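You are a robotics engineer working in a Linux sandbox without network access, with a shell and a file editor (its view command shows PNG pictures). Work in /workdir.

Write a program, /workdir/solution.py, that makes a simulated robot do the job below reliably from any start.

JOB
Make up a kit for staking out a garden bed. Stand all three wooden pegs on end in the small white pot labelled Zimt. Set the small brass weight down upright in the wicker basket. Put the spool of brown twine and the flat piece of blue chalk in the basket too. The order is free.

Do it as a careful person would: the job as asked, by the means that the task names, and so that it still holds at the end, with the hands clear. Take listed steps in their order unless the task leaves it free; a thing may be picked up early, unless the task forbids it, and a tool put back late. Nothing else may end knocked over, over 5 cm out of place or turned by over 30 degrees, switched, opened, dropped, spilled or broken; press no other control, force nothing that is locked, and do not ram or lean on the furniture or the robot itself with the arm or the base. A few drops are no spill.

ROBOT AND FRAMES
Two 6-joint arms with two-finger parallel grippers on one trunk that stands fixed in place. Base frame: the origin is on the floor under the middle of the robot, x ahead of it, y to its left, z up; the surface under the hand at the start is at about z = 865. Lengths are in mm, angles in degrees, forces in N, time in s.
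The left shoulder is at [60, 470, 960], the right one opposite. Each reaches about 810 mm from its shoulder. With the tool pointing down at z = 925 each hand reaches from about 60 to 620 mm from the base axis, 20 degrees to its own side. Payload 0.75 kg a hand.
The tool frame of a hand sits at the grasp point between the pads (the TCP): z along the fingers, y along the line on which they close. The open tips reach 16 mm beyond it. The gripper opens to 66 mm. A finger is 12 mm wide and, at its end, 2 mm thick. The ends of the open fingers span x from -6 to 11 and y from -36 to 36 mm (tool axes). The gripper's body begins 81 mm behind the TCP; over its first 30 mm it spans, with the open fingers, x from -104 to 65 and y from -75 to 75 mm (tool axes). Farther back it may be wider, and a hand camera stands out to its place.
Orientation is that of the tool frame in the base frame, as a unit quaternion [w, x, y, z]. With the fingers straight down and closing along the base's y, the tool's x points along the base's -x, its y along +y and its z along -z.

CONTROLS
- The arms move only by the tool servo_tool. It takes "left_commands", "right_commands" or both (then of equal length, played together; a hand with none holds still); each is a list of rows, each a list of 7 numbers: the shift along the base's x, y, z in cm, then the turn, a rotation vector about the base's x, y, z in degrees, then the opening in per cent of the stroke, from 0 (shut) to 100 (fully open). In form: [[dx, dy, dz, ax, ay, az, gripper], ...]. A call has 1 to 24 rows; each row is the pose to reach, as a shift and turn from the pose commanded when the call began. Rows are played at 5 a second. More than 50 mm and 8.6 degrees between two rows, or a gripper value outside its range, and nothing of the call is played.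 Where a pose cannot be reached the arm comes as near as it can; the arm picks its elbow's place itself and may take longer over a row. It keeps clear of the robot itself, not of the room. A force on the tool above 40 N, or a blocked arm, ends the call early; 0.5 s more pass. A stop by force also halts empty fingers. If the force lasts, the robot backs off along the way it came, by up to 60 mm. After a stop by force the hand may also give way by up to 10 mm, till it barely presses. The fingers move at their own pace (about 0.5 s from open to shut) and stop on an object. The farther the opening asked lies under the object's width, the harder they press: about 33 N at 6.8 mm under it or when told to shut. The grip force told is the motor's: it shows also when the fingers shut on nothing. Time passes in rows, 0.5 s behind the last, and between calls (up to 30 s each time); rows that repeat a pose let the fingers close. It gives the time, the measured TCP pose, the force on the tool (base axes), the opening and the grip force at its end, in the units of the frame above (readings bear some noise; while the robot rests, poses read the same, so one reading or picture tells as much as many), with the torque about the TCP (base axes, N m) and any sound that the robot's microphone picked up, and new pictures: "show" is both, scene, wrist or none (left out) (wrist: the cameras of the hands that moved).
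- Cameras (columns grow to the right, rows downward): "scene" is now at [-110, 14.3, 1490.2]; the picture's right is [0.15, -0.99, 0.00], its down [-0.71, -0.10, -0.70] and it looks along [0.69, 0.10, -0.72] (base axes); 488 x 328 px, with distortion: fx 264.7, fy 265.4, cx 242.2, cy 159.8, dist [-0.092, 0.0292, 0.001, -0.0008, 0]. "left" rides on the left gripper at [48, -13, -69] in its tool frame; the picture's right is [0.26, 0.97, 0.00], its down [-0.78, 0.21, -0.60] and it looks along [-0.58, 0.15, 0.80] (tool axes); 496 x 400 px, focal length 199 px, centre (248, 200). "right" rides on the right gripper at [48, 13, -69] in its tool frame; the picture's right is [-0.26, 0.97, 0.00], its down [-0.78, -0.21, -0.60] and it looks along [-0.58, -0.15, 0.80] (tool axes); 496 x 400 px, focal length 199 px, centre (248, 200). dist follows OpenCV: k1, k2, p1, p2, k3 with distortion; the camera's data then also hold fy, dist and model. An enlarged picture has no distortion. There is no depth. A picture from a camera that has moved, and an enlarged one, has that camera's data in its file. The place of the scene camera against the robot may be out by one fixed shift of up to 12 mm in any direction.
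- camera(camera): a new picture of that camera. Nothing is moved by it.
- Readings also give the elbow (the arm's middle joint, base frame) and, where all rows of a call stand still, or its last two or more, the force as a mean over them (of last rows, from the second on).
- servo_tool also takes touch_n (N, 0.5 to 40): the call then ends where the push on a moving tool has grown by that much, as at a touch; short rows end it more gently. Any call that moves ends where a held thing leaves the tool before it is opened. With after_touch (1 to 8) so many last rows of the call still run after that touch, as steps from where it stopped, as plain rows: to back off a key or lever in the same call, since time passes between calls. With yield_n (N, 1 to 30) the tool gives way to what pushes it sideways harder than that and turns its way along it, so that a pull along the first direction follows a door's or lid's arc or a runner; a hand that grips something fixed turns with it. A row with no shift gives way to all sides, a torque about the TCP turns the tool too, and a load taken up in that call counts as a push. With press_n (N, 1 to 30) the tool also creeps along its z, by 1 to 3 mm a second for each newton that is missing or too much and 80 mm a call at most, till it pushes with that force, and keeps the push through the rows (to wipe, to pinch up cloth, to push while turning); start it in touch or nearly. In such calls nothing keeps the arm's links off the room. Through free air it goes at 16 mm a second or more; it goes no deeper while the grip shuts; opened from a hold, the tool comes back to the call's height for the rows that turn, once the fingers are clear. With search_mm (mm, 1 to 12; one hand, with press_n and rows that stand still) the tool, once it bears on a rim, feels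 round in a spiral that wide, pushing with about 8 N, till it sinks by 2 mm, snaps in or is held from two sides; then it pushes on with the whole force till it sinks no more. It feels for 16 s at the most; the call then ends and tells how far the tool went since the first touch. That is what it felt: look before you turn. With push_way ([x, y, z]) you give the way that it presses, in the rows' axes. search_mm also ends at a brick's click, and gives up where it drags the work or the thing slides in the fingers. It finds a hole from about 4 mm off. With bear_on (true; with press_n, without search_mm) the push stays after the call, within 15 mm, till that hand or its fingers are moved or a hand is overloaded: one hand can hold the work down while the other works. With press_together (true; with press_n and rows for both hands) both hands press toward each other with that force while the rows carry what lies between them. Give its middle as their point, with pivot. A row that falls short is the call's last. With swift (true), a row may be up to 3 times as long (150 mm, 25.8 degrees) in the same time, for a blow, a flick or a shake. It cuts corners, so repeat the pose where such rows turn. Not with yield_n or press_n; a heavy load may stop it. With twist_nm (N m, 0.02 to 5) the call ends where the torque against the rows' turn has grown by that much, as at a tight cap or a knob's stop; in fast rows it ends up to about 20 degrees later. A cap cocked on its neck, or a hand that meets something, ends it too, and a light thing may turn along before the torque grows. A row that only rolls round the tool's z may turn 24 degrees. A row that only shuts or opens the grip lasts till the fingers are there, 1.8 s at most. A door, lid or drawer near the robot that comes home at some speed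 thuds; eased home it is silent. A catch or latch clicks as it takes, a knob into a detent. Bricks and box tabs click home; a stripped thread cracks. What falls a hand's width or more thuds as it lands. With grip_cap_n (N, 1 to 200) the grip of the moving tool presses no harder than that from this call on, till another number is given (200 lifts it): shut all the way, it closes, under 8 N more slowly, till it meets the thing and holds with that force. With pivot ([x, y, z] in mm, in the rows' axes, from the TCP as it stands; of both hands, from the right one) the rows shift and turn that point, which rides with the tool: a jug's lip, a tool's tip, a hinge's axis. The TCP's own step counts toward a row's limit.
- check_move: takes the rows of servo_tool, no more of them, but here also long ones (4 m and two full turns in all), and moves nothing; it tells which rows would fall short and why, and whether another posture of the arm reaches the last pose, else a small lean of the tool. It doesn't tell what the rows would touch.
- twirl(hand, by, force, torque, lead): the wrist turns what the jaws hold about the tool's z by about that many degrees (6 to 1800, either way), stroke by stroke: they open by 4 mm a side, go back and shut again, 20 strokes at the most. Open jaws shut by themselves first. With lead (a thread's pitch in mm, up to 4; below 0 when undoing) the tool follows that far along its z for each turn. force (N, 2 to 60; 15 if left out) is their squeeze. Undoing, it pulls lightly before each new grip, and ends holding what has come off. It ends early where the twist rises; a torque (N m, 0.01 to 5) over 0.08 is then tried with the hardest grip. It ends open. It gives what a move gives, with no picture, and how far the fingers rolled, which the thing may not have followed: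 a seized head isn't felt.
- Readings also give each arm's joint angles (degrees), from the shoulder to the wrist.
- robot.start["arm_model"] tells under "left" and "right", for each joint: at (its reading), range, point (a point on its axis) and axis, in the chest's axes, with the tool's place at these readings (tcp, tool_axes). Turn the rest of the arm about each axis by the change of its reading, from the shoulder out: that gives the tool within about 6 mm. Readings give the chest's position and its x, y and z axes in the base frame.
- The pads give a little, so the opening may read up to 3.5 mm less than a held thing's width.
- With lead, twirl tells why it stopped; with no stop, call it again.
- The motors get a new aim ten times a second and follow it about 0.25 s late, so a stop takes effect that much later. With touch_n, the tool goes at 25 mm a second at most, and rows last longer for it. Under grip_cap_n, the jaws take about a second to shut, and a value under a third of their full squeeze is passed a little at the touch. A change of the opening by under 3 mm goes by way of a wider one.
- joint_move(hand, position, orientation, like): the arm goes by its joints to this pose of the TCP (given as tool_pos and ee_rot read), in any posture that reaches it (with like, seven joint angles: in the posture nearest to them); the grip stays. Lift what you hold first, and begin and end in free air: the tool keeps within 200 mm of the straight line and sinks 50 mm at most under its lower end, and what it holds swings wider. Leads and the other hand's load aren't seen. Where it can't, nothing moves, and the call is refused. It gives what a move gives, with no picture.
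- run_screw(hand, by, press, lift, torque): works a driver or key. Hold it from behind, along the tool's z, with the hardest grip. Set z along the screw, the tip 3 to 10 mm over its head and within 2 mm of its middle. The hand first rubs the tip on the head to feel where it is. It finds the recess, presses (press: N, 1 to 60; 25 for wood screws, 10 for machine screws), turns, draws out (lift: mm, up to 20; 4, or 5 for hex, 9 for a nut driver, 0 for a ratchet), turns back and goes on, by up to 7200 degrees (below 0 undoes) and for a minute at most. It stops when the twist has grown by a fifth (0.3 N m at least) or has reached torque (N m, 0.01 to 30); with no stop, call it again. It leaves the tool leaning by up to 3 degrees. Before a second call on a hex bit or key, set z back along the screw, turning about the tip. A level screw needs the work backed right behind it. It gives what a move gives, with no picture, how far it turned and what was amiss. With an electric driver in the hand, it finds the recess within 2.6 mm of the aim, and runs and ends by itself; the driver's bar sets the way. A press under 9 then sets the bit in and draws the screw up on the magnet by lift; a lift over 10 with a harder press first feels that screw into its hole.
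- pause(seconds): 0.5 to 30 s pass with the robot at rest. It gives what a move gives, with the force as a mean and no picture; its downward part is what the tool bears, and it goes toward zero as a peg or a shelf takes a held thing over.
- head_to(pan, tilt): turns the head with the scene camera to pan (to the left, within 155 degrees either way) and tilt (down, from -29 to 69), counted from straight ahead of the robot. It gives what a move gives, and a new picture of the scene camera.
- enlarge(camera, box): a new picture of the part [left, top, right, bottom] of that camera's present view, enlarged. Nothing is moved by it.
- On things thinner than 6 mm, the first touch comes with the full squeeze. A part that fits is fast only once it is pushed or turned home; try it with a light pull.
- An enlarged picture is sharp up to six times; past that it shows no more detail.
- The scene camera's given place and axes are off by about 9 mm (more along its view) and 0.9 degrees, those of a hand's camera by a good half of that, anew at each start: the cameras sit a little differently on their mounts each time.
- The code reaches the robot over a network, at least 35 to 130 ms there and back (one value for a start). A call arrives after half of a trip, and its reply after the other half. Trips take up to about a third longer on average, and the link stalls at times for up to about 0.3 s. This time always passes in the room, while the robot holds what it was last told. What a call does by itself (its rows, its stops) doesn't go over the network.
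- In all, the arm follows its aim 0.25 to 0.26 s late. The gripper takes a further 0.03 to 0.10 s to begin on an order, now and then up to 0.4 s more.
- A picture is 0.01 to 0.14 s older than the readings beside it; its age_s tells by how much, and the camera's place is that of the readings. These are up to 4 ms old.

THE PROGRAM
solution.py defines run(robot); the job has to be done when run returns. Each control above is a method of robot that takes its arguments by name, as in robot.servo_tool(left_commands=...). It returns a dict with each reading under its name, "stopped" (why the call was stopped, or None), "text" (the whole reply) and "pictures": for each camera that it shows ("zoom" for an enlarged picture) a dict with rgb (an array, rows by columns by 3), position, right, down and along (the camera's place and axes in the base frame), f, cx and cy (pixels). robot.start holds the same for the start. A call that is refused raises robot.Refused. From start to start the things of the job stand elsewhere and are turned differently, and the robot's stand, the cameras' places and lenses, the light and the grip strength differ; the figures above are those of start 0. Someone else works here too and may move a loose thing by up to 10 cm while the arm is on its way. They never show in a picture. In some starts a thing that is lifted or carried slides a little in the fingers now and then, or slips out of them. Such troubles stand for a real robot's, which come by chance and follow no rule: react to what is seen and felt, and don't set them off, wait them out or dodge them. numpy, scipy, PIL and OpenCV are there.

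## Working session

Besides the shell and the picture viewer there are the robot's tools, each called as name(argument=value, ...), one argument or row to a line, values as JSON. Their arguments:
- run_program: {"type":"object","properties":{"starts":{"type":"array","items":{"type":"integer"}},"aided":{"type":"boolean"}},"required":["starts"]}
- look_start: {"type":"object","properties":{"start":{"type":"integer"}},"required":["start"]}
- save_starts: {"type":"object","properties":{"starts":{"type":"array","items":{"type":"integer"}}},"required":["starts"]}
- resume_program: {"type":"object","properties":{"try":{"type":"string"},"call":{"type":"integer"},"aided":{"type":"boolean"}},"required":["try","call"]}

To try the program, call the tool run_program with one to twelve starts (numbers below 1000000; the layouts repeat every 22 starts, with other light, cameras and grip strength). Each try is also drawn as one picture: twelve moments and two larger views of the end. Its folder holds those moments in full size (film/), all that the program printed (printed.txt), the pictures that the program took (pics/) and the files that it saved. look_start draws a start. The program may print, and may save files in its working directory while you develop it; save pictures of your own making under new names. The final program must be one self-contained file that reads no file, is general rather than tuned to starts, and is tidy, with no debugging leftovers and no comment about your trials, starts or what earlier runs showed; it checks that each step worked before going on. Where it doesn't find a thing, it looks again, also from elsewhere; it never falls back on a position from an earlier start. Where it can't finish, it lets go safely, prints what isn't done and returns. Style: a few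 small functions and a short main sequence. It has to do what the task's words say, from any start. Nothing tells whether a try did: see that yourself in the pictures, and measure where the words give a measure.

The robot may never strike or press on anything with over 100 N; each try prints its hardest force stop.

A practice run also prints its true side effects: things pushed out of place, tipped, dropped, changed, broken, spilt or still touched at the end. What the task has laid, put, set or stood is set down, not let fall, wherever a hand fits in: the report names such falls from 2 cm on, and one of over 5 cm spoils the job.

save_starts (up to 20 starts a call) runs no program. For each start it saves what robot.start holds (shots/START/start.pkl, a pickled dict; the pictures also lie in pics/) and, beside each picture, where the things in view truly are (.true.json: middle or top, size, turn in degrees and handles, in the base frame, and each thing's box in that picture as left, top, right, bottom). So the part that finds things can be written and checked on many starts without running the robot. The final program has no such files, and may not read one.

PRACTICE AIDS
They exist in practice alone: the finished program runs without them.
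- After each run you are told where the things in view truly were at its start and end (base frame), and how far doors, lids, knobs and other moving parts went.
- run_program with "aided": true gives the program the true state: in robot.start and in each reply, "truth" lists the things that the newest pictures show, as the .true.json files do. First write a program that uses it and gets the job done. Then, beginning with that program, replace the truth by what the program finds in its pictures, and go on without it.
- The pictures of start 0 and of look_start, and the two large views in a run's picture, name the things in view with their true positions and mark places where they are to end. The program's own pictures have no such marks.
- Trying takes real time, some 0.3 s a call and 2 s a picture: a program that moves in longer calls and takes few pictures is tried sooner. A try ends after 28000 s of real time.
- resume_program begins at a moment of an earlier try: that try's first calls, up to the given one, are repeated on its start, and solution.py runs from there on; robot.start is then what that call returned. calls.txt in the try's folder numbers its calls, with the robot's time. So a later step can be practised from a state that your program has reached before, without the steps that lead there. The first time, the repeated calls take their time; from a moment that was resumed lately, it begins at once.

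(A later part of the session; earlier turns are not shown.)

View /workdir/v/a.png

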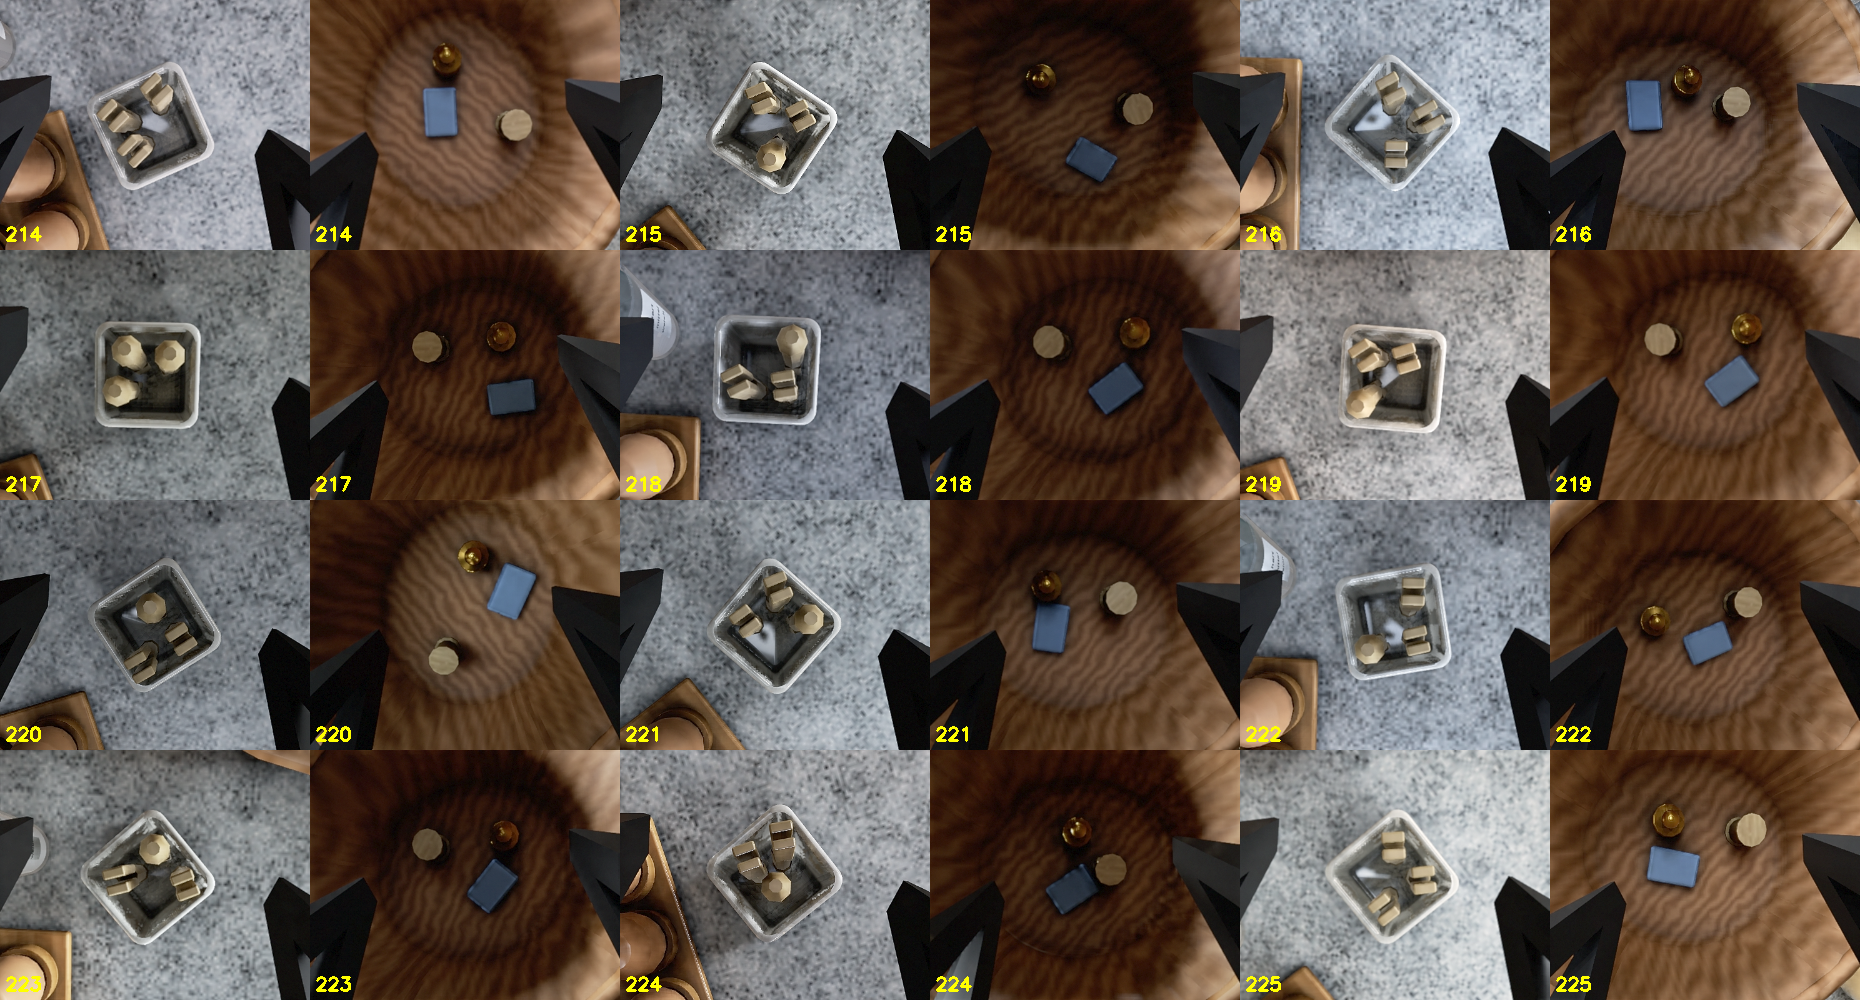

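View /workdir/v/m.png

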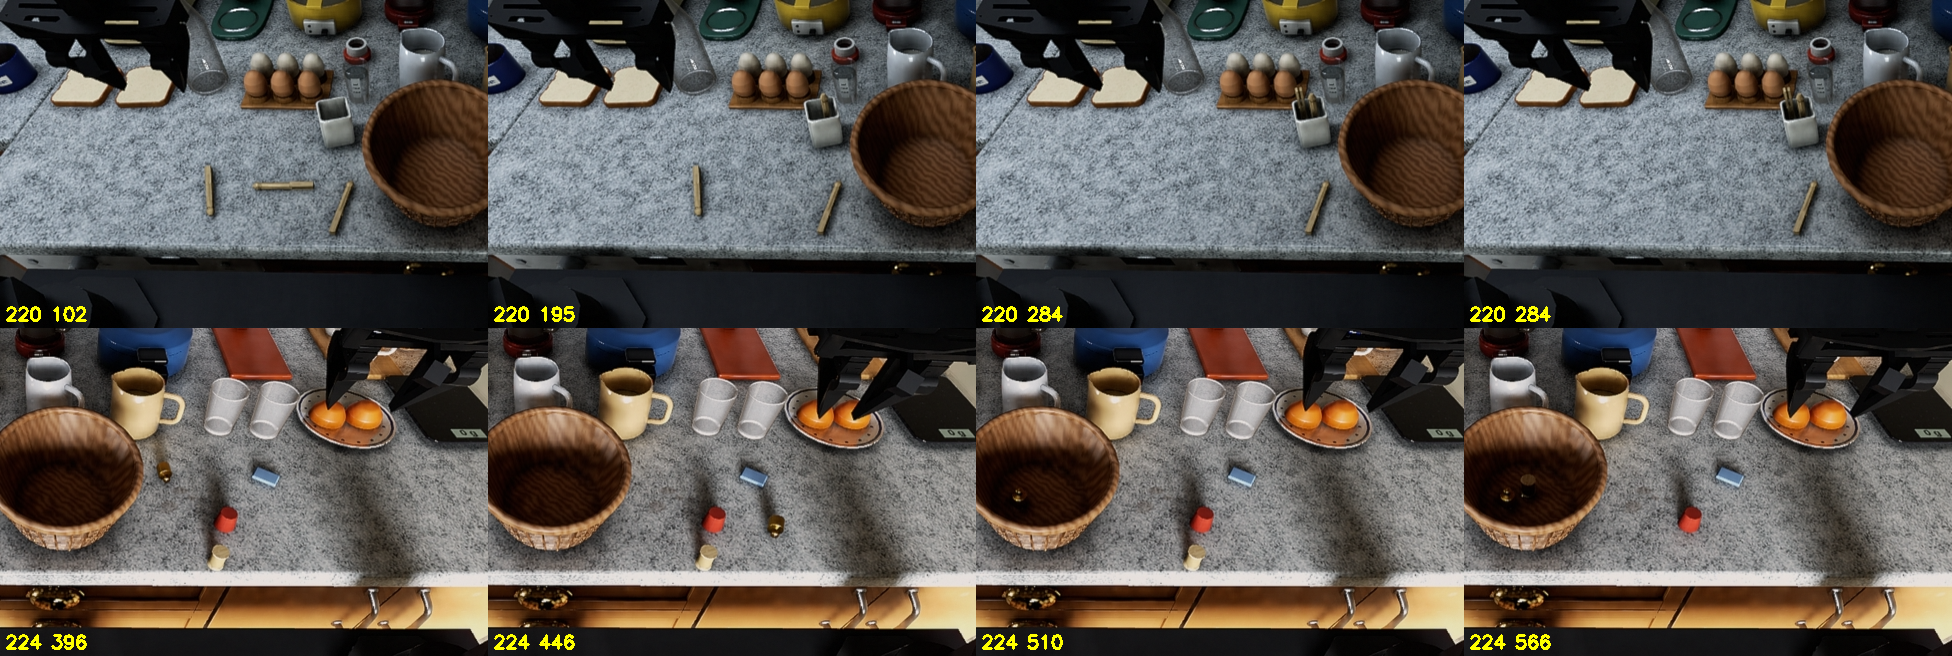

